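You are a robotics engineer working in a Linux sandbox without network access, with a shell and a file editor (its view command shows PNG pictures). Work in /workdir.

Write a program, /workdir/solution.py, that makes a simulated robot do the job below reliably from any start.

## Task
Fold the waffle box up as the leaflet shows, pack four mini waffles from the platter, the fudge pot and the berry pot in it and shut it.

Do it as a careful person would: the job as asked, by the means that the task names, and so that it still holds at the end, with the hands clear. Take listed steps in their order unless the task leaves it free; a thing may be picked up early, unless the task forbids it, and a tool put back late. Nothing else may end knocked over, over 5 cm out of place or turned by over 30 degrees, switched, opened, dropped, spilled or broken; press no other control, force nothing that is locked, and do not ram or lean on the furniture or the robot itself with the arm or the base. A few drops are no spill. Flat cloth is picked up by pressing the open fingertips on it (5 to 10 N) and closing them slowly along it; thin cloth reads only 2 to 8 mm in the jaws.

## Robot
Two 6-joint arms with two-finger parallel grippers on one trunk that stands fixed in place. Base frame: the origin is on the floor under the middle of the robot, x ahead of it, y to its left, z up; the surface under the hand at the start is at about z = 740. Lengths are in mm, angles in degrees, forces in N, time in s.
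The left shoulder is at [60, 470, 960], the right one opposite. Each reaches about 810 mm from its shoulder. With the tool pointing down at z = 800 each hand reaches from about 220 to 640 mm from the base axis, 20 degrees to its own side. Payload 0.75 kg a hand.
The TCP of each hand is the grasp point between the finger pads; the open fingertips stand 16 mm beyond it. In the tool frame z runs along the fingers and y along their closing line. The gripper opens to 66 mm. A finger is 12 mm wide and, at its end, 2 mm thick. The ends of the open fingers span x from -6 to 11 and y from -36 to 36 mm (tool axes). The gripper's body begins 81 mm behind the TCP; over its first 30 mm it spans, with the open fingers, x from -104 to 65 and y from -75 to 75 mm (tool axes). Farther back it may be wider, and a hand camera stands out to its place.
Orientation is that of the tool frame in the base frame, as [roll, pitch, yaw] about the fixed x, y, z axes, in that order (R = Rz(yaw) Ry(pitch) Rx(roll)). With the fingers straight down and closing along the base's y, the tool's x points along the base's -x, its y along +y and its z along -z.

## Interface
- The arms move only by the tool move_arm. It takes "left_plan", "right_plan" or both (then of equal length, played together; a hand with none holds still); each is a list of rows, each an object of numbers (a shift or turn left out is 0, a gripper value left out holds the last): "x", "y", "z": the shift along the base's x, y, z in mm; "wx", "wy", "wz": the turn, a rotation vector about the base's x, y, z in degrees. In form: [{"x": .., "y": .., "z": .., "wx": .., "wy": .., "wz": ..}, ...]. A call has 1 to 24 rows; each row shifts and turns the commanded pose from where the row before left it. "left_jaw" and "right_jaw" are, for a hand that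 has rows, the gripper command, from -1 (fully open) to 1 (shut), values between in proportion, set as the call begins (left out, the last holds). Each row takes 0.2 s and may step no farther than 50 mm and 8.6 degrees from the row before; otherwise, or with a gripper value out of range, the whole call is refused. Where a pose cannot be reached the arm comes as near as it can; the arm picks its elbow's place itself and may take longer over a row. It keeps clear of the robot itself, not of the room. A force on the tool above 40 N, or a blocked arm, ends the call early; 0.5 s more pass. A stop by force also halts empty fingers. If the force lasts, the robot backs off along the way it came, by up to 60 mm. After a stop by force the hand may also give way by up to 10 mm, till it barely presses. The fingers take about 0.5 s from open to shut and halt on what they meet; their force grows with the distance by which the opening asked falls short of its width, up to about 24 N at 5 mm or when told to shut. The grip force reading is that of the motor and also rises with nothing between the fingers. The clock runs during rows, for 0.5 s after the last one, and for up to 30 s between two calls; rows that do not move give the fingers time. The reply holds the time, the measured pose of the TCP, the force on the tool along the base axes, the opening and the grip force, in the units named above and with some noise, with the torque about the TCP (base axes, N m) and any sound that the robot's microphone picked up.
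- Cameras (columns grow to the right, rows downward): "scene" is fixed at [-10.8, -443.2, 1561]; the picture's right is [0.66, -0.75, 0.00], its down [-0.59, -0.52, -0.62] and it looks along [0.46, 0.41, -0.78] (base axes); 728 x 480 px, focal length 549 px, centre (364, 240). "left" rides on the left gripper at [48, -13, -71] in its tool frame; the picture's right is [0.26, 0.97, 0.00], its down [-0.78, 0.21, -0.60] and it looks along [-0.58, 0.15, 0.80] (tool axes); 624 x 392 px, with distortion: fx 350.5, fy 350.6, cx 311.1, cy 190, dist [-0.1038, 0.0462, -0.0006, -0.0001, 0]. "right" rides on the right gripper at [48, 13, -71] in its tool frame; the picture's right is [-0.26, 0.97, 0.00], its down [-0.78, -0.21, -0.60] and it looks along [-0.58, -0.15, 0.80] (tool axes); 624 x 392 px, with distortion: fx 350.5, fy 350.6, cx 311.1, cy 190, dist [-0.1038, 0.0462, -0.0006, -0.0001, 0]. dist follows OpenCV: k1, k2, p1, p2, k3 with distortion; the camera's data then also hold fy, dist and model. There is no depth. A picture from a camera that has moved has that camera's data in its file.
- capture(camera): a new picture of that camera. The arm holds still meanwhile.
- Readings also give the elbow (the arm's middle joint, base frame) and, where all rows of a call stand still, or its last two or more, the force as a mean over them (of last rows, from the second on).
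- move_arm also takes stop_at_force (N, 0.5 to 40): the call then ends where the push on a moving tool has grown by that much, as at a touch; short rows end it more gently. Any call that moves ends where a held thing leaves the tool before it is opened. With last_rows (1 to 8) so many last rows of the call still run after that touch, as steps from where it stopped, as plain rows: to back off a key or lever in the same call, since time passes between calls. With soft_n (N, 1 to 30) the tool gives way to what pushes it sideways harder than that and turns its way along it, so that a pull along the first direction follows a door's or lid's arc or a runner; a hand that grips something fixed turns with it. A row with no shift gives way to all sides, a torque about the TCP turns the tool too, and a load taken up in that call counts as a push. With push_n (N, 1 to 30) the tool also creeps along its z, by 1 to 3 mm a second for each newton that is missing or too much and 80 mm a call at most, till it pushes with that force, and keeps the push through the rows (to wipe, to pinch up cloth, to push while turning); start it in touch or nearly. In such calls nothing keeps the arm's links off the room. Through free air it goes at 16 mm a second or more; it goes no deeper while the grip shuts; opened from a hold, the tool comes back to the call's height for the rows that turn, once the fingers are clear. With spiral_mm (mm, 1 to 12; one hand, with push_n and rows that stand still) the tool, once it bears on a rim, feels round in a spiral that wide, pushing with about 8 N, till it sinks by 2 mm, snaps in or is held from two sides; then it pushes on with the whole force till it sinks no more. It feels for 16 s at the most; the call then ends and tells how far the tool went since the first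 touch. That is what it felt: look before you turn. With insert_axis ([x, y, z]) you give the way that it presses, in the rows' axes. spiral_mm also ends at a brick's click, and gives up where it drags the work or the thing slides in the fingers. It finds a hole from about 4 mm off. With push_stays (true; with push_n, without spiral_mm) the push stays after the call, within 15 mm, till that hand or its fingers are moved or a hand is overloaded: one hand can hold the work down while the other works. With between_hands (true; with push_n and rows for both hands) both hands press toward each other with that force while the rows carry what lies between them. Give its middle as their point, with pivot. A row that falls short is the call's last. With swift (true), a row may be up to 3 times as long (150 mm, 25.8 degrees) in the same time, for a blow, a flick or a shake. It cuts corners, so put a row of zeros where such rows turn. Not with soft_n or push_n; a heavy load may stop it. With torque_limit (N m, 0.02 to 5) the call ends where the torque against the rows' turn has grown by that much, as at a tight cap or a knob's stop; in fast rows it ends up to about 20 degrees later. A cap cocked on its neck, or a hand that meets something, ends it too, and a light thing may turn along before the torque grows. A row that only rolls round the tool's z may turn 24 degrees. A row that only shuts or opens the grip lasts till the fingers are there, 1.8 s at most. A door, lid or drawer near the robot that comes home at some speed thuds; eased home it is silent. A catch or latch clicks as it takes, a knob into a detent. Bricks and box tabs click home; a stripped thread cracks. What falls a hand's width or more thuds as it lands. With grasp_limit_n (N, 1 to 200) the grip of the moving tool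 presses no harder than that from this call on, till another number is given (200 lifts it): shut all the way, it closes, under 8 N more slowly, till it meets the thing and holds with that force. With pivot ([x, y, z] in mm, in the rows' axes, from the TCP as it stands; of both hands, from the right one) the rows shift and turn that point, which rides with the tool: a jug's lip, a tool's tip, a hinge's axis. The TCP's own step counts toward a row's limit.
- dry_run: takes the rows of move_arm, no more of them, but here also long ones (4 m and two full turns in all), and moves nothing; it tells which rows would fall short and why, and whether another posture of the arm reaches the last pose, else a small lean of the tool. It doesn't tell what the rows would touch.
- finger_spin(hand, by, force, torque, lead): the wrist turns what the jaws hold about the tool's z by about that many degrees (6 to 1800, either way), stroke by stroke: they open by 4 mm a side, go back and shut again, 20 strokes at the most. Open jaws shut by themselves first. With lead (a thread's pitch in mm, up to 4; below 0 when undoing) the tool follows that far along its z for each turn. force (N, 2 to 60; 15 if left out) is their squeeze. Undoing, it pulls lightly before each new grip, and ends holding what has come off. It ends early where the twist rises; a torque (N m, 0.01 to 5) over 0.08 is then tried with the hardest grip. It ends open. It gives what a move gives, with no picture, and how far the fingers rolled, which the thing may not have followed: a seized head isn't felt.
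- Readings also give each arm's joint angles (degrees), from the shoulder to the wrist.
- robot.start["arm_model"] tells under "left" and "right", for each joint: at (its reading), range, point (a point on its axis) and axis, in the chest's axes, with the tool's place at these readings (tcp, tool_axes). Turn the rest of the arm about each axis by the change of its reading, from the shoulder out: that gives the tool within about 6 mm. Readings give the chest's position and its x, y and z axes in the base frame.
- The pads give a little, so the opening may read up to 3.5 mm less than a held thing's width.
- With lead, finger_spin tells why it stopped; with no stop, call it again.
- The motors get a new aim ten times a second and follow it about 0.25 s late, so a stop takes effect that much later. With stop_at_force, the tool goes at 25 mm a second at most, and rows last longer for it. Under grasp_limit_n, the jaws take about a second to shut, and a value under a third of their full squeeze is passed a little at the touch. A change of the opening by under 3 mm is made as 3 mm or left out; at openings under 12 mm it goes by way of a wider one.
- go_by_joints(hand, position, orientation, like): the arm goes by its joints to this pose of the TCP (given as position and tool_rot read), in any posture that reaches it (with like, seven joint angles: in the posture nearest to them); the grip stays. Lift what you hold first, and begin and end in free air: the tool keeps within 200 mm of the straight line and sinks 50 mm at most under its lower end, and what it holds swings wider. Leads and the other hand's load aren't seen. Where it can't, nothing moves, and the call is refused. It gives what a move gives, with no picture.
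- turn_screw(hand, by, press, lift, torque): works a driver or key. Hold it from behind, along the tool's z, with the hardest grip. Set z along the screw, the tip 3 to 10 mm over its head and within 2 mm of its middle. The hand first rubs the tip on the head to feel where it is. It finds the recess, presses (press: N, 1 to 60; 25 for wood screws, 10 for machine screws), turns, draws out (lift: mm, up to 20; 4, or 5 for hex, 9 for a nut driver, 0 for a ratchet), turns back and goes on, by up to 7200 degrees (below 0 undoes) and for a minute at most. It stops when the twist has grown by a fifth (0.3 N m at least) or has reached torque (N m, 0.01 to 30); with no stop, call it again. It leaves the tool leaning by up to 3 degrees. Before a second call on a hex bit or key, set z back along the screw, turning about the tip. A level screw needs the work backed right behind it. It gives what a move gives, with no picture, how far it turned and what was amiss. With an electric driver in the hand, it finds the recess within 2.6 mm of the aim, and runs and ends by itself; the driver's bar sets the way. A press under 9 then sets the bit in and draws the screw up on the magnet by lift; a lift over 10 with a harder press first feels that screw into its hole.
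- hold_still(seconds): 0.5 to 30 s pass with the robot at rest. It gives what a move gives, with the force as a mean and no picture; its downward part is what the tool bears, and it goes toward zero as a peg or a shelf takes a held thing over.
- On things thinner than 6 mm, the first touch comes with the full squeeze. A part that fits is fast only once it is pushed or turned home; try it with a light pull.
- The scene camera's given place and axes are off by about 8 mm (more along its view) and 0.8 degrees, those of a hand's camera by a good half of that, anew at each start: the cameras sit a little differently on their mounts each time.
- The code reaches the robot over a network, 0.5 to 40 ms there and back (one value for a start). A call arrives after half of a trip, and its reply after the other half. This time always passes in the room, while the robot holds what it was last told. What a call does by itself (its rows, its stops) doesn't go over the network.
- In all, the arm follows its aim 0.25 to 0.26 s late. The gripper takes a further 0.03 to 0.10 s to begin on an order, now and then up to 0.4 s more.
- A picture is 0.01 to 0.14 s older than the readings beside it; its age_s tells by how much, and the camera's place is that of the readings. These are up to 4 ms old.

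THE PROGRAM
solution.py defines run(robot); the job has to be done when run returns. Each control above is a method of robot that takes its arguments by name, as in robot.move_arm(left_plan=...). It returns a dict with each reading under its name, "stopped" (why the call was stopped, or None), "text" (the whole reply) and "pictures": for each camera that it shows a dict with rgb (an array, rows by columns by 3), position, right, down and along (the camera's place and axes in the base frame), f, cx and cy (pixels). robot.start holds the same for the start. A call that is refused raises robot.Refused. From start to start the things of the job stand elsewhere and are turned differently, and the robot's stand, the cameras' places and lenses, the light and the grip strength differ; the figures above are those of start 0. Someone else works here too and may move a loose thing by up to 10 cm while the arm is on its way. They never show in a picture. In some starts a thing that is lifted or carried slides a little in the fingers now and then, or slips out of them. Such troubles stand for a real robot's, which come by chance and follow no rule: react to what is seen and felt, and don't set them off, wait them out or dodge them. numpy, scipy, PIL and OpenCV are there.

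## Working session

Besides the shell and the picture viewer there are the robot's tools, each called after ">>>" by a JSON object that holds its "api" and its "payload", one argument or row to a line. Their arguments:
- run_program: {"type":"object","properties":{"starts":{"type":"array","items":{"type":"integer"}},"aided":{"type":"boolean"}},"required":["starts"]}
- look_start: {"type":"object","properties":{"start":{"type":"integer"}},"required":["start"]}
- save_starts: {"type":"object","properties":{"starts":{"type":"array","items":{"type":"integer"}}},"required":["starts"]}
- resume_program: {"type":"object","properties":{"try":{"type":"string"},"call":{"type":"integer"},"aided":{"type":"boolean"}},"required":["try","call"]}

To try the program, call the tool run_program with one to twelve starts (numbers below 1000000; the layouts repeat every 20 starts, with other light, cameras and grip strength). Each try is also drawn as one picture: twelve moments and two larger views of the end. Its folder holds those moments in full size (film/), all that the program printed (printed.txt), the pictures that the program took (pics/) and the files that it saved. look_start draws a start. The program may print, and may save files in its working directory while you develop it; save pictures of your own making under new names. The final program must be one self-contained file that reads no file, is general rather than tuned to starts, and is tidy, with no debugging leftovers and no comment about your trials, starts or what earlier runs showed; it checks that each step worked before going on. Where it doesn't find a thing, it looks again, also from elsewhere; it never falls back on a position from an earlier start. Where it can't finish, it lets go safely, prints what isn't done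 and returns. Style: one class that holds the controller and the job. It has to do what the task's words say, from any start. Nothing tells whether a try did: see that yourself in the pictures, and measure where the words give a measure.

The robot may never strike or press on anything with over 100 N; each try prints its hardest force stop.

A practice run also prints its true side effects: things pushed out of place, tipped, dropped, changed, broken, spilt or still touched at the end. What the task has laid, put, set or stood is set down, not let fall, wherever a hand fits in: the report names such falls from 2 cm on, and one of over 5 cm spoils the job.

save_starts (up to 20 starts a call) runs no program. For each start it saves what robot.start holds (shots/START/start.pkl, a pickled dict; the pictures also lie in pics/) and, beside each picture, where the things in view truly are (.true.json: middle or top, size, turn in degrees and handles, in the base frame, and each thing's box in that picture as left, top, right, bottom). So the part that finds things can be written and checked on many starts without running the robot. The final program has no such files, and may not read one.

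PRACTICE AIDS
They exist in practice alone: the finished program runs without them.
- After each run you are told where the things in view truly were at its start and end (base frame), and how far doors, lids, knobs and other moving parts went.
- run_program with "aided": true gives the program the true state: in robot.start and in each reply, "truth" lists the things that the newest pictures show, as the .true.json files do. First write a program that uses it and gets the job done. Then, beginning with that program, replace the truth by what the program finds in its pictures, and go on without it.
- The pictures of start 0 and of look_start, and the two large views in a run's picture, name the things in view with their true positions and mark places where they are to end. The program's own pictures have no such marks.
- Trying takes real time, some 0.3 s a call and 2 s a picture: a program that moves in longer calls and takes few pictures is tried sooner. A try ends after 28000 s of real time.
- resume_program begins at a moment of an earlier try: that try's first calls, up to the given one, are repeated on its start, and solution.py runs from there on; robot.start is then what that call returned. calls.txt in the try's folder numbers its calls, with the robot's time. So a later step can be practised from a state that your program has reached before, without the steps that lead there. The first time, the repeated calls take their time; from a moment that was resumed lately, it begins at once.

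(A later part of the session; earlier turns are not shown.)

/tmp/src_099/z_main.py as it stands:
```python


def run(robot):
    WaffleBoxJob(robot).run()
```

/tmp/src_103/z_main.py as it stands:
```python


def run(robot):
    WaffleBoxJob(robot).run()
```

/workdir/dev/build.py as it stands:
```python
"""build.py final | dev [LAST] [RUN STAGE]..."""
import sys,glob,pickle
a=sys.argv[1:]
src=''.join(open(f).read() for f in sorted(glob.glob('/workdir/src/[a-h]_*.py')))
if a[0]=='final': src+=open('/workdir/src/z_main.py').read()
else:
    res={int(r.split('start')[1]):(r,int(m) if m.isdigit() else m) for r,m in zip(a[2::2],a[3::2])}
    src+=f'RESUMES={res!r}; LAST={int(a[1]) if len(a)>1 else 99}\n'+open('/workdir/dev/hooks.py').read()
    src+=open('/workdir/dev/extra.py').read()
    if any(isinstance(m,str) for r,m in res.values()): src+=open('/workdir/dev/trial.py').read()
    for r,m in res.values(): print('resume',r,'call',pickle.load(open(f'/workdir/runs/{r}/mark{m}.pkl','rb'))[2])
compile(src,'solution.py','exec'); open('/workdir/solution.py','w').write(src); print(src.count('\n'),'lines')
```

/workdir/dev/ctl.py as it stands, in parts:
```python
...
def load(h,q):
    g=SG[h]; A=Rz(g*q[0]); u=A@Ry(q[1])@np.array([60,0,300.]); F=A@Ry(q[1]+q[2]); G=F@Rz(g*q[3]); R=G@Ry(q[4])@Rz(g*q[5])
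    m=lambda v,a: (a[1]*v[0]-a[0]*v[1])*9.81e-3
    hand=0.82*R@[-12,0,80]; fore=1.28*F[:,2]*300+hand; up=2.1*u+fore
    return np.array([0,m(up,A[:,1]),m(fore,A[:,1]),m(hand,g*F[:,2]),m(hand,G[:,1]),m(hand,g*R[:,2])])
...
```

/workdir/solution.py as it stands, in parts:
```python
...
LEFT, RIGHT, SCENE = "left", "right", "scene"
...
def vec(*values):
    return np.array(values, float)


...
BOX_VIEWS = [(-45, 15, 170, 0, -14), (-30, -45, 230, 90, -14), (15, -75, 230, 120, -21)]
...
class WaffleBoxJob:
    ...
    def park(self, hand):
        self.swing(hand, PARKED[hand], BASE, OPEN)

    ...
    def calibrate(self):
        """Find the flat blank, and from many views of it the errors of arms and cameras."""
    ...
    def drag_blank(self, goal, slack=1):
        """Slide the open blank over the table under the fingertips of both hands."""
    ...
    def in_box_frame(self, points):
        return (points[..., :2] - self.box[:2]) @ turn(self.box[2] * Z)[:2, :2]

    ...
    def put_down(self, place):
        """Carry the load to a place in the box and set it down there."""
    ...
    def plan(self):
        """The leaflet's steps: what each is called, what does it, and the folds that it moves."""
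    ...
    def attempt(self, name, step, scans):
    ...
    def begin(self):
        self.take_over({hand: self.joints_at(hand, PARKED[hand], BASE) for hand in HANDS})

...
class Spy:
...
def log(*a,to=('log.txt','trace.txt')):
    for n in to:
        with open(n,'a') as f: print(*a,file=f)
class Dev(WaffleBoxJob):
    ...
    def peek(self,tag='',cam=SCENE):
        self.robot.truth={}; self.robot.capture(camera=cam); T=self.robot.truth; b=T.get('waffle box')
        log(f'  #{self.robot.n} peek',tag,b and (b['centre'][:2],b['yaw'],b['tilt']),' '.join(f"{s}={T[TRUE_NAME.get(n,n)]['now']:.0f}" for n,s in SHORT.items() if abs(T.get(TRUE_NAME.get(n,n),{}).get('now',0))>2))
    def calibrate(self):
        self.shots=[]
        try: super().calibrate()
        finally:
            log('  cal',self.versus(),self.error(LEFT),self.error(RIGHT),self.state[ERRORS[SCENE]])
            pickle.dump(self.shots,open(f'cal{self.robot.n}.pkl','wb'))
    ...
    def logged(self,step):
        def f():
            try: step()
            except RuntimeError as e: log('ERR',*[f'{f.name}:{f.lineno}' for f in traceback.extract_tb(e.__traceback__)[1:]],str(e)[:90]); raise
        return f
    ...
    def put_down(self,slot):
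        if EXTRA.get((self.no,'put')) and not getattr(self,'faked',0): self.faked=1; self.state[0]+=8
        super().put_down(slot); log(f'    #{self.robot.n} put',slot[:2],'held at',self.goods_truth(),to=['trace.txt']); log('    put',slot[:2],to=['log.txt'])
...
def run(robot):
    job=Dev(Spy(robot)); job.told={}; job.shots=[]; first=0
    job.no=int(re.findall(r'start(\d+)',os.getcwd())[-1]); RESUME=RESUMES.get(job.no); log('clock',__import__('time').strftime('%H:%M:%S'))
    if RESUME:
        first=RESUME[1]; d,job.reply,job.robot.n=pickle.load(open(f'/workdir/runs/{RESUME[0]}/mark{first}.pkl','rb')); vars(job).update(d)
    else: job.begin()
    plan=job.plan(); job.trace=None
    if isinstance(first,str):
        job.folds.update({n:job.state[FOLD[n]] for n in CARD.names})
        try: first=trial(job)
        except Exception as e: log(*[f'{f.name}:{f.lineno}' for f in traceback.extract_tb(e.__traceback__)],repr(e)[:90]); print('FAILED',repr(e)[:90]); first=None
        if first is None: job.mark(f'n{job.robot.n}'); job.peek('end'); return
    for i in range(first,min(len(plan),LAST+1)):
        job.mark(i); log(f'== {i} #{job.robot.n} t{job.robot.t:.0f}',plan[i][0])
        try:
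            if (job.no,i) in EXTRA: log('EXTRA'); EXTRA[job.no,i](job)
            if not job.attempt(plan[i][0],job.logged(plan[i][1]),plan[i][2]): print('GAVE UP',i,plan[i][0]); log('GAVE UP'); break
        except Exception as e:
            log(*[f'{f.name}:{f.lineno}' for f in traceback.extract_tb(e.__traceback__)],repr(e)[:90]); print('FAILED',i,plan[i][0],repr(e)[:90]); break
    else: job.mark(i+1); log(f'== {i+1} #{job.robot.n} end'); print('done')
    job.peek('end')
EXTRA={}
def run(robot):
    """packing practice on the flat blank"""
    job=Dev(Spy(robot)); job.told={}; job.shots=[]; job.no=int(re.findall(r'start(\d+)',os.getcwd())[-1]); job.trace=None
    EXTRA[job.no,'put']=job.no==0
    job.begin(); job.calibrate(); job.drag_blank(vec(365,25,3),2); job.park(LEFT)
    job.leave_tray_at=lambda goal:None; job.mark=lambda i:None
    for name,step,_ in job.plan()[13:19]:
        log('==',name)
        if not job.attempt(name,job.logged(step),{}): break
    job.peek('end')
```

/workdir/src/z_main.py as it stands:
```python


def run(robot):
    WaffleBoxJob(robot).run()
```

```bash
cd /workdir; cat src/a_base.py src/c_goods.py
```

```text
"""Fold the waffle box, pack four waffles and two pots in it, and shut it.

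Lengths are in mm, angles in degrees, forces in N. Places are given in the box's frame unless
said otherwise: its origin lies on the table under the middle of the box's floor, y runs toward
the lid and x away from the robot. A pose is (place, axes, tip): the point `tip` of the tool is
at `place` and the tool's axes are the columns of `axes`.
"""
import re
from contextlib import suppress
from functools import partial
from types import SimpleNamespace

import cv2
import numpy as np
from scipy.spatial.transform import Rotation

LEFT, RIGHT, SCENE = "left", "right", "scene"
HANDS = (LEFT, RIGHT)
TABLE = 740.0        # height of the table top
TABLE_EDGE = 290.0   # from this x on there is table under the work
TRIES = 4            # for each step of the job
X, Y, Z = np.eye(3)


# ------------------------------------------------------------------------------ geometry

def vec(*values):
    return np.array(values, float)


def unit(v):
    return v / np.linalg.norm(v, axis=-1, keepdims=True)


def cos(angle):
    return np.cos(np.radians(angle))


def sin(angle):
    return np.sin(np.radians(angle))


def atan(rise, run):
    return np.degrees(np.arctan2(rise, run))


def wrap(angle, period=360):
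    return (angle + period / 2) % period - period / 2


def turn(rotation_vector):
    return cv2.Rodrigues(np.radians(rotation_vector))[0]


def turn_between(start, end):
    return Rotation.from_matrix(end @ start.T).as_rotvec(degrees=True)


def steps(start, end, count):
    """Evenly spaced values after `start`, up to `end`."""
    return np.linspace(start, end, count + 1)[1:]


def tool_axes(along, closing):
    return np.column_stack([np.cross(closing, along), closing, along])


def leaning(azimuth, tilt, roll=0):
    """Axes of a tool that points down and, by `tilt`, toward `azimuth`."""
    return turn(azimuth * Z) @ turn(-tilt * Y) @ tool_axes(-Z, Y) @ turn(roll * Z)


def twist(axis, point):
    """Motion per degree about a line, as (turn, shift of the origin)."""
    return np.radians(np.r_[axis, np.cross(point, axis)])


# ----------------------------------------------------------------------------- arm model

JOINT_LOW = vec(-175, -104, 2, -175, -105, -175)
JOINT_HIGH = vec(175, 70, 178, 175, 126, 175)
UPPER_ARM, FOREARM, HAND_LENGTH = vec(60, 0, 300), 300.0, 199.7
SAG = vec(0, 0.132, 0.156, 1.1, 0.66, 2.0)        # lag per N m of the arm's own weight
GIVE = vec(0.6, 0.22, 0.2, 1.1, 0.5, 2.5)         # lag per N m of a push at the fingers
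PLAY = vec(0.16, 0.19, 0.21, 0.17, 0.2, 0.15)     # dead band of the friction
PLAY_PER_LOAD = vec(0, 0.072, 0.031, 0, 0.1, 0)
FINGER = [((-3.5, 10), (-1.5, 3), 17.5), ((-28, 26), (0, 33), -40)]  # x, y spans at two z
LEVER = np.radians([600, 600, 450, 100, 200, 20])  # fingertip travel per degree


def footing(hand, error):
    """The shoulder's place and the axes that the arm stands on, given its shift and tilt."""
    root = vec(60, 470 if hand == LEFT else -470, 960) + error[:3]
    return root, turn(vec(*error[3:5], 0))


def linkage(hand, joints, error=np.zeros(5)):
    """Joint axes, a point on each, and the tool's place and axes, in the base frame."""
    mirror = -1 if hand == LEFT else 1
    root, stand = footing(hand, error)
    base = stand @ turn(mirror * joints[0] * Z)
    fore = base @ turn((joints[1] + joints[2]) * Y)
    rolled = fore @ turn(mirror * joints[3] * Z)
    tool = rolled @ turn(joints[4] * Y) @ turn(mirror * joints[5] * Z)
    elbow = root + base @ turn(joints[1] * Y) @ UPPER_ARM
    wrist = elbow + FOREARM * fore[:, 2]
    return SimpleNamespace(
        axes=np.array([mirror * base[:, 2], base[:, 1], base[:, 1], mirror * fore[:, 2],
                       rolled[:, 1], mirror * tool[:, 2]]),
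        points=np.array([root, root, elbow, wrist, wrist, wrist]),
        tcp=wrist + HAND_LENGTH * tool[:, 2], tool=tool)


def joints_for(hand, tcp, tool, near=None, error=np.zeros(5)):
    """Joint angles for a pose of the TCP, in the posture nearest to `near`."""
    mirror = -1 if hand == LEFT else 1
    root, stand = footing(hand, error)
    wrist, tool = stand.T @ (tcp - HAND_LENGTH * tool[:, 2] - root), stand.T @ tool
    span, upper = np.linalg.norm(wrist), np.linalg.norm(UPPER_ARM)
    if span > upper + FOREARM - 0.5:
        raise RuntimeError(f"a pose is beyond the {hand} arm's reach")
    azimuth, slope = atan(wrist[1], wrist[0]), atan(np.hypot(*wrist[:2]), wrist[2])
    back, on = (np.degrees(np.arccos((a * a + span * span - b * b) / (2 * a * span)))
                for a, b in ((upper, FOREARM), (FOREARM, upper)))
    lift = slope - back - atan(UPPER_ARM[0], UPPER_ARM[2])
    rest = (turn(azimuth * Z) @ turn((slope + on) * Y)).T @ tool
    postures = [vec(mirror * azimuth, lift, slope + on - lift,
                    mirror * atan(k * rest[1, 2], k * rest[0, 2]),
                    k * np.degrees(np.arccos(np.clip(rest[2, 2], -1, 1))),
                    mirror * atan(k * rest[2, 1], -k * rest[2, 0])) for k in (1, -1)]
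    if near is None:
        return postures[0]
    return min((near + wrap(p - near) for p in postures), key=lambda p: np.abs(p - near).sum())


def joint_margin(joints):
    return min((joints - JOINT_LOW).min(), (JOINT_HIGH - joints).min())


def weight_torques(hand, joints):
    arm = linkage(hand, joints)
    upper, fore = np.diff(arm.points[1:4], axis=0)
    held = 0.82 * arm.tool @ vec(-12, 0, 80)
    moments = [0 * Z, 2.1 * upper + 1.28 * fore + held, 1.28 * fore + held, held, held, held]
    return (arm.axes * np.cross(moments, -9.81e-3 * Z)).sum(1)


def push_torques(hand, joints, force, tip):
    arm = linkage(hand, joints)
    return (arm.axes * np.cross(arm.tcp + arm.tool @ tip - arm.points, force)).sum(1) / 1000


# ------------------------------------------------------------------------------ the goods

ON_TABLE, IN_BOX, ON_PLATTER = 0.0, 3.0, 8.0      # the heights that a thing can stand at
CARRIED = 80.0                                    # clears the walls even if the thing has slid


def solid(corners, *levels):
    """The corners of a prism or a cone, from the height and the radius of each of its ends."""
    angles = (np.arange(corners) + 0.5) * 360 / corners
    return np.array([(r * cos(a), r * sin(a), z) for z, r in levels for a in angles])


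def looks_baked(red, blue, bright):
    return np.minimum(np.maximum(red - blue + bright - 1.6, -0.95 - blue), -0.45 - blue) / 0.2


def looks_like_sauce(red, blue, bright):
    return np.minimum(red - blue - 0.4 * bright - 0.68, blue + 0.3) / 0.1


def looks_white(red, blue, bright):
    return np.min([red - 0.3, blue + 0.1, 0.8 - red + blue, bright + 0.6], 0) / 0.1


def looks_coloured(red, blue, bright):
    return -looks_white(red, blue, bright)


# A thing's look is a list of parts, each drawn over those before it. `spot` tells which part
# gives it away, how far from its axis toward the camera, at what height and over what width.
WAFFLE_LOOK = SimpleNamespace(
    parts=[(solid(4, (0.5, 36), (19.5, 36)), looks_baked)],
    spot=(0, 0, 10, 14), yaws=(0, 30, 60))
POT_ON_WHITE = SimpleNamespace(
    parts=[(solid(16, (0, 17.7), (28.5, 21.3)), looks_like_sauce),
           (solid(16, (28.5, 23.2), (32, 23.2)), looks_white)],
    spot=(0, 17, 8, 4), yaws=(0,))
POT_ON_CARD = SimpleNamespace(
    parts=[(solid(16, (28.5, 27), (32, 27)), looks_coloured), POT_ON_WHITE.parts[1]],
    spot=(1, 0, 32, 12), yaws=(0,))

# `hold` is the height of the fingertips on a thing; `outside` and `inside` are its looks.
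WAFFLE = SimpleNamespace(name="waffle", width=52, hold=7, outside=WAFFLE_LOOK, inside=WAFFLE_LOOK,
                         slots=[(x, y) for x in (52, -52) for y in (36, -32)])
POT = SimpleNamespace(name="pot", width=46, hold=12, outside=POT_ON_WHITE, inside=POT_ON_CARD,
                      slots=[(0, 36), (0, -32)])
GOODS = (WAFFLE, POT)


def apart(first, second):
    return np.hypot(*(first[:2] - second[:2]))


def likeness(look, camera):
    """For each part of a look, how much each pixel is like it: -1 to 1, and 0 if hidden."""
    tone = np.moveaxis(camera.tone, -1, 0)
    images = [np.nan_to_num(test(*tone).clip(-1, 1)) for _, test in look.parts]
    images[-1] = cv2.morphologyEx(images[-1], cv2.MORPH_CLOSE, np.ones((5, 5)))
    return images


def silhouette(look, frame, height, camera):
    """For each pixel, which part of a thing that stands here covers it, counted from 1."""
    drawn = np.zeros(camera.tone.shape[:2], np.uint8)
    for index, (corners, _) in enumerate(look.parts, 1):
        points = vec(*frame[:2], TABLE + height) + corners @ turn(frame[2] * Z).T
        outline = cv2.convexHull(np.int32(16 * project(camera, points)))
        cv2.fillConvexPoly(drawn, outline, index, cv2.LINE_8, 4)
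    return drawn


def fit_thing(look, place, height, camera, images, others=()):
    """The thing near `place` that best explains what `others` leave of a picture, or None."""
    def evidence(frame):
        drawn = silhouette(look, frame, height, camera)
        values = [image[drawn == index] for index, image in enumerate(images, 1)]
        return np.array([(v.clip(0, 1).sum(), -v.clip(-1, 0).sum()) for v in values]).T

    def score(frame):
        confirmed, denied = evidence(frame)
        return confirmed[look.spot[0]] - denied.sum()

    for other in others:
        taken = silhouette(look, other.frame, height, camera) > 0
        images = [np.where(taken, -0.2, image) for image in images]
    frame = max((vec(*place[:2], yaw) for yaw in look.yaws), key=score)
    best, moves = score(frame), [X, -X, Y, -Y] + [2 * Z, -2 * Z] * (len(look.yaws) > 1)
    for step in (4, 2, 1, 0.5):
        last = None
        while best != last and apart(frame, place) < 40:
            last = best
            for move in moves:
                if (trial := score(frame + step * move)) > best:
                    best, frame = trial, frame + step * move
    pixel = np.linalg.norm(vec(*frame[:2], TABLE + height) - camera.eye) / camera.focal[0]
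    confirmed, denied = evidence(frame) * pixel ** 2
    if apart(frame, place) > 35 or confirmed.sum() < 1000 or (confirmed < 40 + 1.8 * denied).any():
        return None
    redness = np.nanmedian(camera.tone[silhouette(look, frame, height, camera) == 1, 0])
    return SimpleNamespace(frame=frame, height=height, redness=redness)


def find_things(kind, camera, inside, wanted):
    """The things of a kind in the box, or outside it, at the places that `wanted` allows."""
    look, height = (kind.inside, IN_BOX) if inside else (kind.outside, ON_PLATTER)
    part, ahead, above, width = look.spot
    things, images = [], likeness(look, camera)
    grid = table_grid((230, 700), (-505, 320), 3, height + above)
    spots = grid + ahead * unit((camera.eye - grid) * (X + Y))
    heat = np.nan_to_num(sample(images[part], project(camera, spots)))
    heat = np.where(wanted(grid), cv2.GaussianBlur(heat, (0, 0), width / 3), -1)
    while heat.max() > 0.1:
        peak = grid[np.unravel_index(heat.argmax(), heat.shape)]
        heat[np.linalg.norm(grid - peak, axis=-1) < 30] = -1
        if thing := fit_thing(look, peak, height, camera, images, things):
            things.append(thing)
    for _ in range(len(things)):
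        place = things.pop(0).frame
        if thing := fit_thing(look, place, height, camera, images, things):
            thing.kind = kind
            things.append(thing)
    return things


def stands_on_platter(thing, camera):
    """Whether more white than table shows at the side of a thing's foot that faces the camera."""
    around = solid(36, (thing.height, thing.kind.width / 2 + 6))
    middle = vec(*thing.frame[:2], TABLE)
    facing = around[around[:, :2] @ (camera.eye - middle)[:2] > 0]
    tone = sample(camera.tone, project(camera, middle + facing[None]))[0]
    return (looks_white(*tone.T) > 0).sum() > card_and_table(tone)[2].sum()
```

```bash
cd /workdir; python3 - <<'E'
import json,glob
for s in range(20):
    f=glob.glob(f'shots/{s}/**/*scene*.true.json',recursive=True)[0]
    T=json.load(open(f)); T=T if isinstance(T,list) else T.get('things',T)
    print(s,[ (t['name'],t.get('centre'),t.get('size'),t.get('yaw')) for t in T if 'platter' in t['name'] or 'tray' in t['name']])
E
```

```text
0 [('platter', [490.0, -293.0, 744.0], [160.0, 260.0, 8.0], -77.0)]
1 [('platter', [488.0, -307.0, 744.0], [160.0, 260.0, 8.0], -76.0)]
2 [('platter', [464.0, -290.0, 744.0], [160.0, 260.0, 8.0], -92.0)]
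3 [('platter', [477.0, -275.0, 744.0], [160.0, 260.0, 8.0], -98.0)]
4 [('platter', [482.0, -271.0, 744.0], [160.0, 260.0, 8.0], -95.0)]
5 [('platter', [443.0, -311.0, 744.0], [160.0, 260.0, 8.0], -74.0)]
6 [('platter', [456.0, -302.0, 744.0], [160.0, 260.0, 8.0], -84.0)]
7 [('platter', [433.0, -306.0, 744.0], [160.0, 260.0, 8.0], -82.0)]
8 [('platter', [465.0, -279.0, 744.0], [160.0, 260.0, 8.0], -91.0)]
9 [('platter', [434.0, -297.0, 744.0], [160.0, 260.0, 8.0], -84.0)]
10 [('platter', [430.0, -309.0, 744.0], [160.0, 260.0, 8.0], -97.0)]
11 [('platter', [443.0, -286.0, 744.0], [160.0, 260.0, 8.0], -98.0)]
12 [('platter', [430.0, -284.0, 744.0], [160.0, 260.0, 8.0], -96.0)]
13 [('platter', [446.0, -290.0, 744.0], [160.0, 260.0, 8.0], -108.0)]
14 [('platter', [511.0, -293.0, 744.0], [160.0, 260.0, 8.0], -78.0)]
15 [('platter', [480.0, -295.0, 744.0], [160.0, 260.0, 8.0], -95.0)]
16 [('platter', [521.0, -285.0, 744.0], [160.0, 260.0, 8.0], -99.0)]
17 [('platter', [448.0, -294.0, 744.0], [160.0, 260.0, 8.0], -107.0)]
18 [('platter', [461.0, -297.0, 744.0], [160.0, 260.0, 8.0], -82.0)]
19 []
```

```bash
cd /workdir; cat > dev/flat.py <<'E'

def run(robot):
    """packing practice on the flat blank"""
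    job=Dev(Spy(robot)); job.told={}; job.shots=[]; job.no=int(re.findall(r'start(\d+)',os.getcwd())[-1]); job.trace=None
    EXTRA[job.no,'put']=job.no==0
    job.begin(); job.calibrate(); job.drag_blank(vec(368,25,3),2); job.park(LEFT)
    job.leave_tray_at=lambda goal:None; job.mark=lambda i:None
    OFF=vec(0,-52,0)
    job.in_box_frame=lambda p: Dev.in_box_frame(job,p)-OFF[:2]
    job.put_down=lambda place: Dev.put_down(job,place+OFF)
    BOX_VIEWS[:]=[(x,y-52,z,a,t) for x,y,z,a,t in BOX_VIEWS]
    for name,step,_ in job.plan()[13:19]:
        log('==',name)
        if not job.attempt(name,job.logged(step),{}): break
    job.peek('end')
E
python3 dev/build.py dev && cat dev/flat.py >> solution.py
```

```text
1852 lines
```

>>> {"api": "run_program", "payload": {
  "starts": [0,12,16,17,36,19],
  "aided": true
}}

```text
start 0: the program ran to its end; ended at 602 s after 486 calls; force stops 0; side effects: none; picture: runs/111_start0/film.png
truly, at the start (base frame, mm): waffle box middle [478.0, 57.0, 741.0], turned 1.0 degrees; mini waffle middle [482.0, -252.0, 758.0], turned -79.0 degrees; waffle box inside top [478.0, 59.0, 743.0], turned 1.0 degrees; mini waffle middle [417.0, -353.0, 758.0], turned -80.0 degrees; mini waffle middle [501.0, -334.0, 758.0], turned -74.0 degrees; mini waffle middle [398.0, -272.0, 758.0], turned -75.0 degrees; fudge pot middle [566.0, -233.0, 764.0], turned -68.0 degrees; berry pot middle [585.0, -315.0, 764.0], turned -88.0 degrees; waffle box left side middle [361.0, 55.0, 741.0], turned to 0.0 degrees (shut 90.0, open 0.0); waffle box left front ear middle [363.0, -67.0, 741.0], turned to -0.0 degrees (shut 90.0, open 0.0); waffle box left back ear middle [359.0, 177.0, 741.0], turned to 0.0 degrees (shut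 90.0, open 0.0); waffle box front wall middle [480.0, -65.0, 741.0], turned to -0.0 degrees (shut 90.0, open 0.0); waffle box wall top middle [480.0, -94.0, 741.0], turned to -0.0 degrees (shut 90.0, open 0.0); waffle box back wall middle [476.0, 179.0, 741.0], turned to -0.0 degrees (shut 90.0, open 0.0); waffle box inner wall middle [481.0, -123.0, 741.0], turned to 0.0 degrees (shut 90.0, open 0.0); platter middle [490.0, -293.0, 744.0], turned -77.0 degrees
truly, at the end (base frame, mm): waffle box middle [366.0, 22.0, 741.0], turned 1.0 degrees; mini waffle middle [419.0, 7.0, 753.0], turned -88.0 degrees; waffle box inside top [366.0, 24.0, 743.0], turned 1.0 degrees; mini waffle middle [422.0, -61.0, 753.0], turned -88.0 degrees; mini waffle middle [317.0, 4.0, 753.0], turned -88.0 degrees; mini waffle middle [316.0, -65.0, 753.0], turned -88.0 degrees; fudge pot middle [370.0, -64.0, 759.0], turned -76.0 degrees; berry pot middle [372.0, 5.0, 759.0], turned -97.0 degrees; waffle box left side middle [249.0, 20.0, 742.0], turned to 0.1 degrees (shut 90.0, open 0.0); waffle box front wall middle [368.0, -100.0, 741.0], turned to -0.0 degrees (shut 90.0, open 0.0); waffle box left front ear middle [251.0, -103.0, 742.0], turned to 0.0 degrees (shut 90.0, open 0.0); waffle box wall top middle [369.0, -129.0, 742.0], turned to 0.2 degrees (shut 90.0, open 0.0); waffle box inner wall middle [369.0, -157.0, 742.0], turned to 0.1 degrees (shut 90.0, open 0.0); waffle box right side middle [483.0, 24.0, 742.0], turned to 0.0 degrees (shut 90.0, open 0.0); waffle box back wall middle [364.0, 144.0, 741.0], turned to -0.0 degrees (shut 90.0, open 0.0); waffle box lid flap middle [360.0, 374.0, 742.0], turned to 0.4 degrees (shut 90.0, open 0.0)
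truly, parts that move: waffle box left side turns from 90 (shut) to 0 (open) degrees: 0 at the start, 0 to 0.1 on the way, 0.1 at the end; waffle box left front ear turns from 90 (shut) to 0 (open) degrees: -0 at the start, -0 to -0 on the way, 0 at the end; waffle box left back ear turns from 90 (shut) to 0 (open) degrees: 0 at the start, 0 to 0 on the way, 0 at the end; waffle box front wall turns from 90 (shut) to 0 (open) degrees: -0 at the start, -0 to -0 on the way, -0 at the end; waffle box wall top turns from 90 (shut) to 0 (open) degrees: -0 at the start, -0 to 0.2 on the way, 0.2 at the end; waffle box back wall turns from 90 (shut) to 0 (open) degrees: -0 at the start, -0 to -0 on the way, -0 at the end; waffle box inner wall turns from 90 (shut) to 0 (open) degrees: 0 at the start, 0 to 0.1 on the way, 0.1 at the end; waffle box left lid wing turns from 90 (shut) to 0 (open) degrees: 0 at the start, 0 to 0.2 on the way, 0.2 at the end
While trying to pack a waffle: the box has moved.
While trying to pack a waffle: the waffle is no longer where it was.

start 12: the program ran to its end; ended at 512 s after 407 calls; force stops 0; side effects: none; picture: runs/111_start12/film.png
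truly, at the start (base frame, mm): waffle box middle [449.0, 68.0, 741.0], turned -27.0 degrees; mini waffle middle [426.0, -326.0, 758.0], turned -93.0 degrees; waffle box inside top [449.0, 70.0, 743.0], turned -27.0 degrees; mini waffle middle [341.0, -316.0, 758.0], turned -99.0 degrees; mini waffle middle [350.0, -233.0, 758.0], turned -94.0 degrees; mini waffle middle [435.0, -242.0, 758.0], turned -98.0 degrees; fudge pot middle [521.0, -252.0, 764.0], turned -87.0 degrees; berry pot middle [512.0, -335.0, 764.0], turned -107.0 degrees; platter middle [430.0, -284.0, 744.0], turned -96.0 degrees; waffle box left front ear middle [288.0, 13.0, 741.0], turned to -0.0 degrees (shut 90.0, open 0.0); waffle box left side middle [345.0, 122.0, 741.0], turned to 0.0 degrees (shut 90.0, open 0.0); waffle box front wall middle [393.0, -41.0, 741.0], turned to -0.0 degrees (shut 90.0, open 0.0); waffle box wall top middle [379.0, -66.0, 741.0], turned to -0.0 degrees (shut 90.0, open 0.0); waffle box inner wall middle [366.0, -92.0, 741.0], turned to 0.0 degrees (shut 90.0, open 0.0); waffle box right front ear middle [496.0, -94.0, 741.0], turned to -0.0 degrees (shut 90.0, open 0.0); waffle box left back ear middle [400.0, 230.0, 741.0], turned to 0.0 degrees (shut 90.0, open 0.0)
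truly, at the end (base frame, mm): waffle box middle [375.0, 22.0, 741.0], turned 1.0 degrees; mini waffle middle [427.0, 6.0, 753.0], turned -89.0 degrees; waffle box inside top [375.0, 24.0, 743.0], turned 1.0 degrees; mini waffle middle [430.0, -63.0, 753.0], turned -88.0 degrees; mini waffle middle [322.0, 3.0, 753.0], turned -89.0 degrees; mini waffle middle [328.0, -63.0, 753.0], turned -88.0 degrees; fudge pot middle [378.0, 5.0, 759.0], turned -96.0 degrees; berry pot middle [381.0, -63.0, 759.0], turned -116.0 degrees; waffle box left side middle [258.0, 19.0, 742.0], turned to 0.1 degrees (shut 90.0, open 0.0); waffle box front wall middle [378.0, -100.0, 741.0], turned to 0.0 degrees (shut 90.0, open 0.0); waffle box left front ear middle [261.0, -103.0, 742.0], turned to 0.0 degrees (shut 90.0, open 0.0); waffle box wall top middle [379.0, -129.0, 742.0], turned to 0.3 degrees (shut 90.0, open 0.0); waffle box inner wall middle [379.0, -157.0, 742.0], turned to 0.1 degrees (shut 90.0, open 0.0); waffle box right side middle [492.0, 25.0, 742.0], turned to 0.0 degrees (shut 90.0, open 0.0); waffle box back wall middle [372.0, 144.0, 741.0], turned to 0.0 degrees (shut 90.0, open 0.0); waffle box lid flap middle [367.0, 374.0, 742.0], turned to 0.4 degrees (shut 90.0, open 0.0)
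truly, parts that move: waffle box left front ear turns from 90 (shut) to 0 (open) degrees: -0 at the start, -0 to 0.1 on the way, 0 at the end; waffle box left side turns from 90 (shut) to 0 (open) degrees: 0 at the start, 0 to 0.1 on the way, 0.1 at the end; waffle box front wall turns from 90 (shut) to 0 (open) degrees: -0 at the start, -0 to -0 on the way, 0 at the end; waffle box wall top turns from 90 (shut) to 0 (open) degrees: -0 at the start, -0 to 0.3 on the way, 0.3 at the end; waffle box inner wall turns from 90 (shut) to 0 (open) degrees: 0 at the start, 0 to 0.1 on the way, 0.1 at the end; waffle box right front ear turns from 90 (shut) to 0 (open) degrees: -0 at the start, -0 to -0 on the way, 0 at the end; waffle box left back ear turns from 90 (shut) to 0 (open) degrees: 0 at the start, 0 to 0 on the way, 0 at the end; waffle box left lid wing turns from 90 (shut) to 0 (open) degrees: 0 at the start, 0 to 0.2 on the way, 0.2 at the end

start 16: the program ran to its end; ended at 492 s after 397 calls; force stops 0; side effects: none; picture: runs/111_start16/film.png
truly, at the start (base frame, mm): waffle box middle [414.0, 75.0, 741.0], turned -21.0 degrees; mini waffle middle [528.0, -243.0, 758.0], turned -101.0 degrees; waffle box inside top [415.0, 76.0, 743.0], turned -21.0 degrees; mini waffle middle [443.0, -230.0, 758.0], turned -97.0 degrees; mini waffle middle [431.0, -313.0, 758.0], turned -102.0 degrees; mini waffle middle [516.0, -326.0, 758.0], turned -96.0 degrees; fudge pot middle [613.0, -256.0, 764.0], turned -90.0 degrees; berry pot middle [601.0, -339.0, 764.0], turned -110.0 degrees; waffle box left front ear middle [261.0, 3.0, 741.0], turned to -0.0 degrees (shut 90.0, open 0.0); waffle box front wall middle [370.0, -39.0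, 741.0], turned to -0.0 degrees (shut 90.0, open 0.0); waffle box wall top middle [359.0, -66.0, 741.0], turned to -0.0 degrees (shut 90.0, open 0.0); waffle box inner wall middle [349.0, -93.0, 741.0], turned to 0.0 degrees (shut 90.0, open 0.0); waffle box left side middle [305.0, 117.0, 741.0], turned to 0.0 degrees (shut 90.0, open 0.0); platter middle [521.0, -285.0, 744.0], turned -99.0 degrees; waffle box right front ear middle [479.0, -82.0, 741.0], turned to -0.0 degrees (shut 90.0, open 0.0); waffle box right side middle [523.0, 32.0, 741.0], turned to 0.0 degrees (shut 90.0, open 0.0)
truly, at the end (base frame, mm): waffle box middle [364.0, 24.0, 741.0], turned 0.0 degrees; mini waffle middle [417.0, 6.0, 753.0], turned -90.0 degrees; waffle box inside top [364.0, 26.0, 743.0], turned 0.0 degrees; mini waffle middle [419.0, -61.0, 753.0], turned -90.0 degrees; mini waffle middle [314.0, 7.0, 753.0], turned -90.0 degrees; mini waffle middle [314.0, -62.0, 753.0], turned -90.0 degrees; fudge pot middle [368.0, 6.0, 759.0], turned -101.0 degrees; berry pot middle [371.0, -62.0, 759.0], turned -120.0 degrees; waffle box front wall middle [363.0, -98.0, 741.0], turned to -0.0 degrees (shut 90.0, open 0.0); waffle box left side middle [247.0, 24.0, 742.0], turned to 0.1 degrees (shut 90.0, open 0.0); waffle box left front ear middle [246.0, -98.0, 742.0], turned to 0.1 degrees (shut 90.0, open 0.0); waffle box wall top middle [363.0, -127.0, 742.0], turned to 0.2 degrees (shut 90.0, open 0.0); waffle box inner wall middle [363.0, -156.0, 742.0], turned to 0.0 degrees (shut 90.0, open 0.0); waffle box right side middle [481.0, 23.0, 742.0], turned to 0.0 degrees (shut 90.0, open 0.0); waffle box back wall middle [365.0, 146.0, 741.0], turned to 0.0 degrees (shut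 90.0, open 0.0); waffle box right front ear middle [480.0, -99.0, 742.0], turned to 0.0 degrees (shut 90.0, open 0.0)
truly, parts that move: waffle box left front ear turns from 90 (shut) to 0 (open) degrees: -0 at the start, -0 to 0.1 on the way, 0.1 at the end; waffle box front wall turns from 90 (shut) to 0 (open) degrees: -0 at the start, -0 to -0 on the way, -0 at the end; waffle box wall top turns from 90 (shut) to 0 (open) degrees: -0 at the start, -0 to 0.2 on the way, 0.2 at the end; waffle box inner wall turns from 90 (shut) to 0 (open) degrees: 0 at the start, 0 to 0 on the way, 0 at the end; waffle box left side turns from 90 (shut) to 0 (open) degrees: 0 at the start, 0 to 0.1 on the way, 0.1 at the end; waffle box right front ear turns from 90 (shut) to 0 (open) degrees: -0 at the start, -0 to -0 on the way, 0 at the end; waffle box right side turns from 90 (shut) to 0 (open) degrees: 0 at the start, 0 to 0 on the way, 0 at the end; waffle box left lid wing turns from 90 (shut) to 0 (open) degrees: 0 at the start, 0 to 0.2 on the way, 0.2 at the end

start 17: the program ran to its end; ended at 619 s after 487 calls; force stops 0; side effects: none; picture: runs/111_start17/film.png
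truly, at the start (base frame, mm): waffle box middle [410.0, 70.0, 741.0], turned 1.0 degrees; mini waffle middle [436.0, -335.0, 758.0], turned -104.0 degrees; waffle box inside top [410.0, 72.0, 743.0], turned 1.0 degrees; mini waffle middle [379.0, -229.0, 758.0], turned -105.0 degrees; mini waffle middle [461.0, -254.0, 758.0], turned -109.0 degrees; mini waffle middle [354.0, -309.0, 758.0], turned -110.0 degrees; fudge pot middle [543.0, -280.0, 764.0], turned -98.0 degrees; berry pot middle [518.0, -360.0, 764.0], turned -118.0 degrees; platter middle [448.0, -294.0, 744.0], turned -107.0 degrees; waffle box left front ear middle [295.0, -55.0, 741.0], turned to -0.0 degrees (shut 90.0, open 0.0); waffle box left side middle [293.0, 68.0, 741.0], turned to 0.0 degrees (shut 90.0, open 0.0); waffle box front wall middle [412.0, -52.0, 741.0], turned to -0.0 degrees (shut 90.0, open 0.0); waffle box wall top middle [413.0, -81.0, 741.0], turned to -0.0 degrees (shut 90.0, open 0.0); waffle box inner wall middle [413.0, -110.0, 741.0], turned to 0.0 degrees (shut 90.0, open 0.0); waffle box left back ear middle [291.0, 189.0, 741.0], turned to 0.0 degrees (shut 90.0, open 0.0); waffle box back wall middle [407.0, 192.0, 741.0], turned to -0.0 degrees (shut 90.0, open 0.0)
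truly, at the end (base frame, mm): waffle box middle [360.0, 22.0, 741.0], turned 2.0 degrees; mini waffle middle [414.0, 8.0, 753.0], turned -88.0 degrees; waffle box inside top [360.0, 24.0, 743.0], turned 2.0 degrees; mini waffle middle [413.0, -61.0, 753.0], turned -88.0 degrees; mini waffle middle [308.0, 2.0, 753.0], turned -87.0 degrees; mini waffle middle [314.0, -65.0, 753.0], turned -87.0 degrees; fudge pot middle [363.0, 7.0, 759.0], turned -105.0 degrees; berry pot middle [365.0, -63.0, 759.0], turned -126.0 degrees; waffle box left side middle [243.0, 17.0, 742.0], turned to 0.1 degrees (shut 90.0, open 0.0); waffle box front wall middle [365.0, -100.0, 741.0], turned to 0.0 degrees (shut 90.0, open 0.0); waffle box left front ear middle [248.0, -105.0, 742.0], turned to 0.0 degrees (shut 90.0, open 0.0); waffle box wall top middle [366.0, -129.0, 742.0], turned to 0.1 degrees (shut 90.0, open 0.0); waffle box inner wall middle [367.0, -157.0, 742.0], turned to 0.0 degrees (shut 90.0, open 0.0); waffle box right side middle [477.0, 27.0, 742.0], turned to 0.0 degrees (shut 90.0, open 0.0); waffle box lid flap middle [346.0, 374.0, 742.0], turned to 0.4 degrees (shut 90.0, open 0.0); waffle box back wall middle [355.0, 144.0, 741.0], turned to 0.0 degrees (shut 90.0, open 0.0)
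truly, parts that move: waffle box left front ear turns from 90 (shut) to 0 (open) degrees: -0 at the start, -0 to -0 on the way, 0 at the end; waffle box left side turns from 90 (shut) to 0 (open) degrees: 0 at the start, 0 to 0.1 on the way, 0.1 at the end; waffle box front wall turns from 90 (shut) to 0 (open) degrees: -0 at the start, -0 to -0 on the way, 0 at the end; waffle box wall top turns from 90 (shut) to 0 (open) degrees: -0 at the start, -0 to 0.1 on the way, 0.1 at the end; waffle box inner wall turns from 90 (shut) to 0 (open) degrees: 0 at the start, 0 to 0 on the way, 0 at the end; waffle box left back ear turns from 90 (shut) to 0 (open) degrees: 0 at the start, 0 to 0 on the way, 0 at the end; waffle box back wall turns from 90 (shut) to 0 (open) degrees: -0 at the start, -0 to -0 on the way, 0 at the end; waffle box lid flap turns from 90 (shut) to 0 (open) degrees: 0 at the start, 0 to 0.4 on the way, 0.4 at the end
While trying to pack a waffle: the waffle is no longer where it was.
While trying to pack a pot: the pot meets something in the box.

start 36: the program ran to its end; ended at 510 s after 400 calls; force stops 0; side effects: none; picture: runs/111_start36/film.png
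truly, at the start (base frame, mm): waffle box middle [414.0, 75.0, 741.0], turned -21.0 degrees; mini waffle middle [528.0, -243.0, 758.0], turned -101.0 degrees; waffle box inside top [415.0, 76.0, 743.0], turned -21.0 degrees; mini waffle middle [443.0, -230.0, 758.0], turned -97.0 degrees; mini waffle middle [431.0, -313.0, 758.0], turned -102.0 degrees; mini waffle middle [516.0, -326.0, 758.0], turned -96.0 degrees; fudge pot middle [613.0, -256.0, 764.0], turned -90.0 degrees; berry pot middle [601.0, -339.0, 764.0], turned -110.0 degrees; waffle box front wall middle [370.0, -39.0, 741.0], turned to -0.0 degrees (shut 90.0, open 0.0); waffle box wall top middle [359.0, -66.0, 741.0], turned to -0.0 degrees (shut 90.0, open 0.0); waffle box left front ear middle [261.0, 3.0, 741.0], turned to -0.0 degrees (shut 90.0, open 0.0); waffle box inner wall middle [349.0, -93.0, 741.0], turned to 0.0 degrees (shut 90.0, open 0.0); waffle box left side middle [305.0, 117.0, 741.0], turned to 0.0 degrees (shut 90.0, open 0.0); waffle box right front ear middle [479.0, -82.0, 741.0], turned to -0.0 degrees (shut 90.0, open 0.0); waffle box right side middle [523.0, 32.0, 741.0], turned to 0.0 degrees (shut 90.0, open 0.0); waffle box back wall middle [459.0, 188.0, 741.0], turned to -0.0 degrees (shut 90.0, open 0.0)
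truly, at the end (base frame, mm): waffle box middle [364.0, 22.0, 741.0], turned 0.0 degrees; mini waffle middle [415.0, 5.0, 753.0], turned -90.0 degrees; waffle box inside top [364.0, 23.0, 743.0], turned 0.0 degrees; mini waffle middle [417.0, -63.0, 753.0], turned -89.0 degrees; mini waffle middle [312.0, 5.0, 753.0], turned -89.0 degrees; mini waffle middle [314.0, -62.0, 753.0], turned -90.0 degrees; fudge pot middle [367.0, 5.0, 759.0], turned -101.0 degrees; berry pot middle [365.0, -64.0, 759.0], turned -120.0 degrees; waffle box front wall middle [364.0, -101.0, 741.0], turned to -0.0 degrees (shut 90.0, open 0.0); waffle box left side middle [247.0, 21.0, 742.0], turned to 0.1 degrees (shut 90.0, open 0.0); waffle box left front ear middle [247.0, -102.0, 742.0], turned to 0.1 degrees (shut 90.0, open 0.0); waffle box wall top middle [364.0, -130.0, 742.0], turned to 0.2 degrees (shut 90.0, open 0.0); waffle box inner wall middle [365.0, -158.0, 742.0], turned to 0.0 degrees (shut 90.0, open 0.0); waffle box right side middle [481.0, 22.0, 742.0], turned to 0.0 degrees (shut 90.0, open 0.0); waffle box back wall middle [363.0, 144.0, 741.0], turned to 0.0 degrees (shut 90.0, open 0.0); waffle box right front ear middle [481.0, -100.0, 742.0], turned to 0.1 degrees (shut 90.0, open 0.0)
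truly, parts that move: waffle box front wall turns from 90 (shut) to 0 (open) degrees: -0 at the start, -0 to -0 on the way, -0 at the end; waffle box wall top turns from 90 (shut) to 0 (open) degrees: -0 at the start, -0 to 0.2 on the way, 0.2 at the end; waffle box left front ear turns from 90 (shut) to 0 (open) degrees: -0 at the start, -0 to 0.1 on the way, 0.1 at the end; waffle box inner wall turns from 90 (shut) to 0 (open) degrees: 0 at the start, 0 to 0 on the way, 0 at the end; waffle box left side turns from 90 (shut) to 0 (open) degrees: 0 at the start, 0 to 0.1 on the way, 0.1 at the end; waffle box right front ear turns from 90 (shut) to 0 (open) degrees: -0 at the start, -0 to 0.1 on the way, 0.1 at the end; waffle box right side turns from 90 (shut) to 0 (open) degrees: 0 at the start, 0 to 0 on the way, 0 at the end; waffle box back wall turns from 90 (shut) to 0 (open) degrees: -0 at the start, -0 to -0 on the way, 0 at the end

start 19: the program ran to its end; ended at 595 s after 475 calls; force stops 0; side effects: none; picture: runs/111_start19/film.png
truly, at the start (base frame, mm): waffle box middle [451.0, 22.0, 741.0], turned -5.0 degrees; mini waffle middle [465.0, -320.0, 758.0], turned -80.0 degrees; waffle box inside top [451.0, 23.0, 743.0], turned -5.0 degrees; mini waffle middle [379.0, -331.0, 758.0], turned -86.0 degrees; mini waffle middle [455.0, -237.0, 758.0], turned -85.0 degrees; mini waffle middle [369.0, -247.0, 758.0], turned -81.0 degrees; fudge pot middle [540.0, -227.0, 764.0], turned -74.0 degrees; berry pot middle [550.0, -310.0, 764.0], turned -94.0 degrees; waffle box left side middle [334.0, 31.0, 741.0], turned to 0.0 degrees (shut 90.0, open 0.0); waffle box left front ear middle [325.0, -91.0, 741.0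], turned to -0.0 degrees (shut 90.0, open 0.0); waffle box left back ear middle [344.0, 153.0, 741.0], turned to 0.0 degrees (shut 90.0, open 0.0); waffle box front wall middle [441.0, -100.0, 741.0], turned to -0.0 degrees (shut 90.0, open 0.0); waffle box wall top middle [439.0, -129.0, 741.0], turned to -0.0 degrees (shut 90.0, open 0.0); waffle box inner wall middle [437.0, -157.0, 741.0], turned to 0.0 degrees (shut 90.0, open 0.0); waffle box back wall middle [461.0, 144.0, 741.0], turned to -0.0 degrees (shut 90.0, open 0.0); waffle box right side middle [568.0, 12.0, 741.0], turned to 0.0 degrees (shut 90.0, open 0.0)
truly, at the end (base frame, mm): waffle box middle [371.0, 21.0, 741.0], turned 0.0 degrees; mini waffle middle [422.0, 5.0, 753.0], turned -90.0 degrees; waffle box inside top [371.0, 22.0, 743.0], turned 0.0 degrees; mini waffle middle [424.0, -64.0, 753.0], turned -90.0 degrees; mini waffle middle [319.0, 3.0, 753.0], turned -90.0 degrees; mini waffle middle [320.0, -65.0, 753.0], turned -90.0 degrees; fudge pot middle [374.0, -64.0, 759.0], turned -84.0 degrees; berry pot middle [372.0, 4.0, 759.0], turned -104.0 degrees; waffle box front wall middle [371.0, -102.0, 741.0], turned to 0.0 degrees (shut 90.0, open 0.0); waffle box left side middle [253.0, 20.0, 742.0], turned to 0.1 degrees (shut 90.0, open 0.0); waffle box left front ear middle [254.0, -102.0, 742.0], turned to 0.0 degrees (shut 90.0, open 0.0); waffle box wall top middle [371.0, -131.0, 742.0], turned to 0.1 degrees (shut 90.0, open 0.0); waffle box inner wall middle [371.0, -159.0, 742.0], turned to 0.0 degrees (shut 90.0, open 0.0); waffle box right side middle [488.0, 21.0, 742.0], turned to 0.0 degrees (shut 90.0, open 0.0); waffle box lid flap middle [369.0, 372.0, 742.0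], turned to 0.3 degrees (shut 90.0, open 0.0); waffle box back wall middle [370.0, 143.0, 741.0], turned to 0.0 degrees (shut 90.0, open 0.0)
truly, parts that move: waffle box left side turns from 90 (shut) to 0 (open) degrees: 0 at the start, 0 to 0.1 on the way, 0.1 at the end; waffle box left front ear turns from 90 (shut) to 0 (open) degrees: -0 at the start, -0 to -0 on the way, 0 at the end; waffle box left back ear turns from 90 (shut) to 0 (open) degrees: 0 at the start, 0 to 0 on the way, 0 at the end; waffle box front wall turns from 90 (shut) to 0 (open) degrees: -0 at the start, -0 to -0 on the way, 0 at the end; waffle box wall top turns from 90 (shut) to 0 (open) degrees: -0 at the start, -0 to 0.1 on the way, 0.1 at the end; waffle box inner wall turns from 90 (shut) to 0 (open) degrees: 0 at the start, 0 to 0.1 on the way, 0 at the end; waffle box back wall turns from 90 (shut) to 0 (open) degrees: -0 at the start, -0 to -0 on the way, 0 at the end; waffle box right side turns from 90 (shut) to 0 (open) degrees: 0 at the start, 0 to 0 on the way, 0 at the end
While trying to pack a waffle: the waffle meets something in the box.
```

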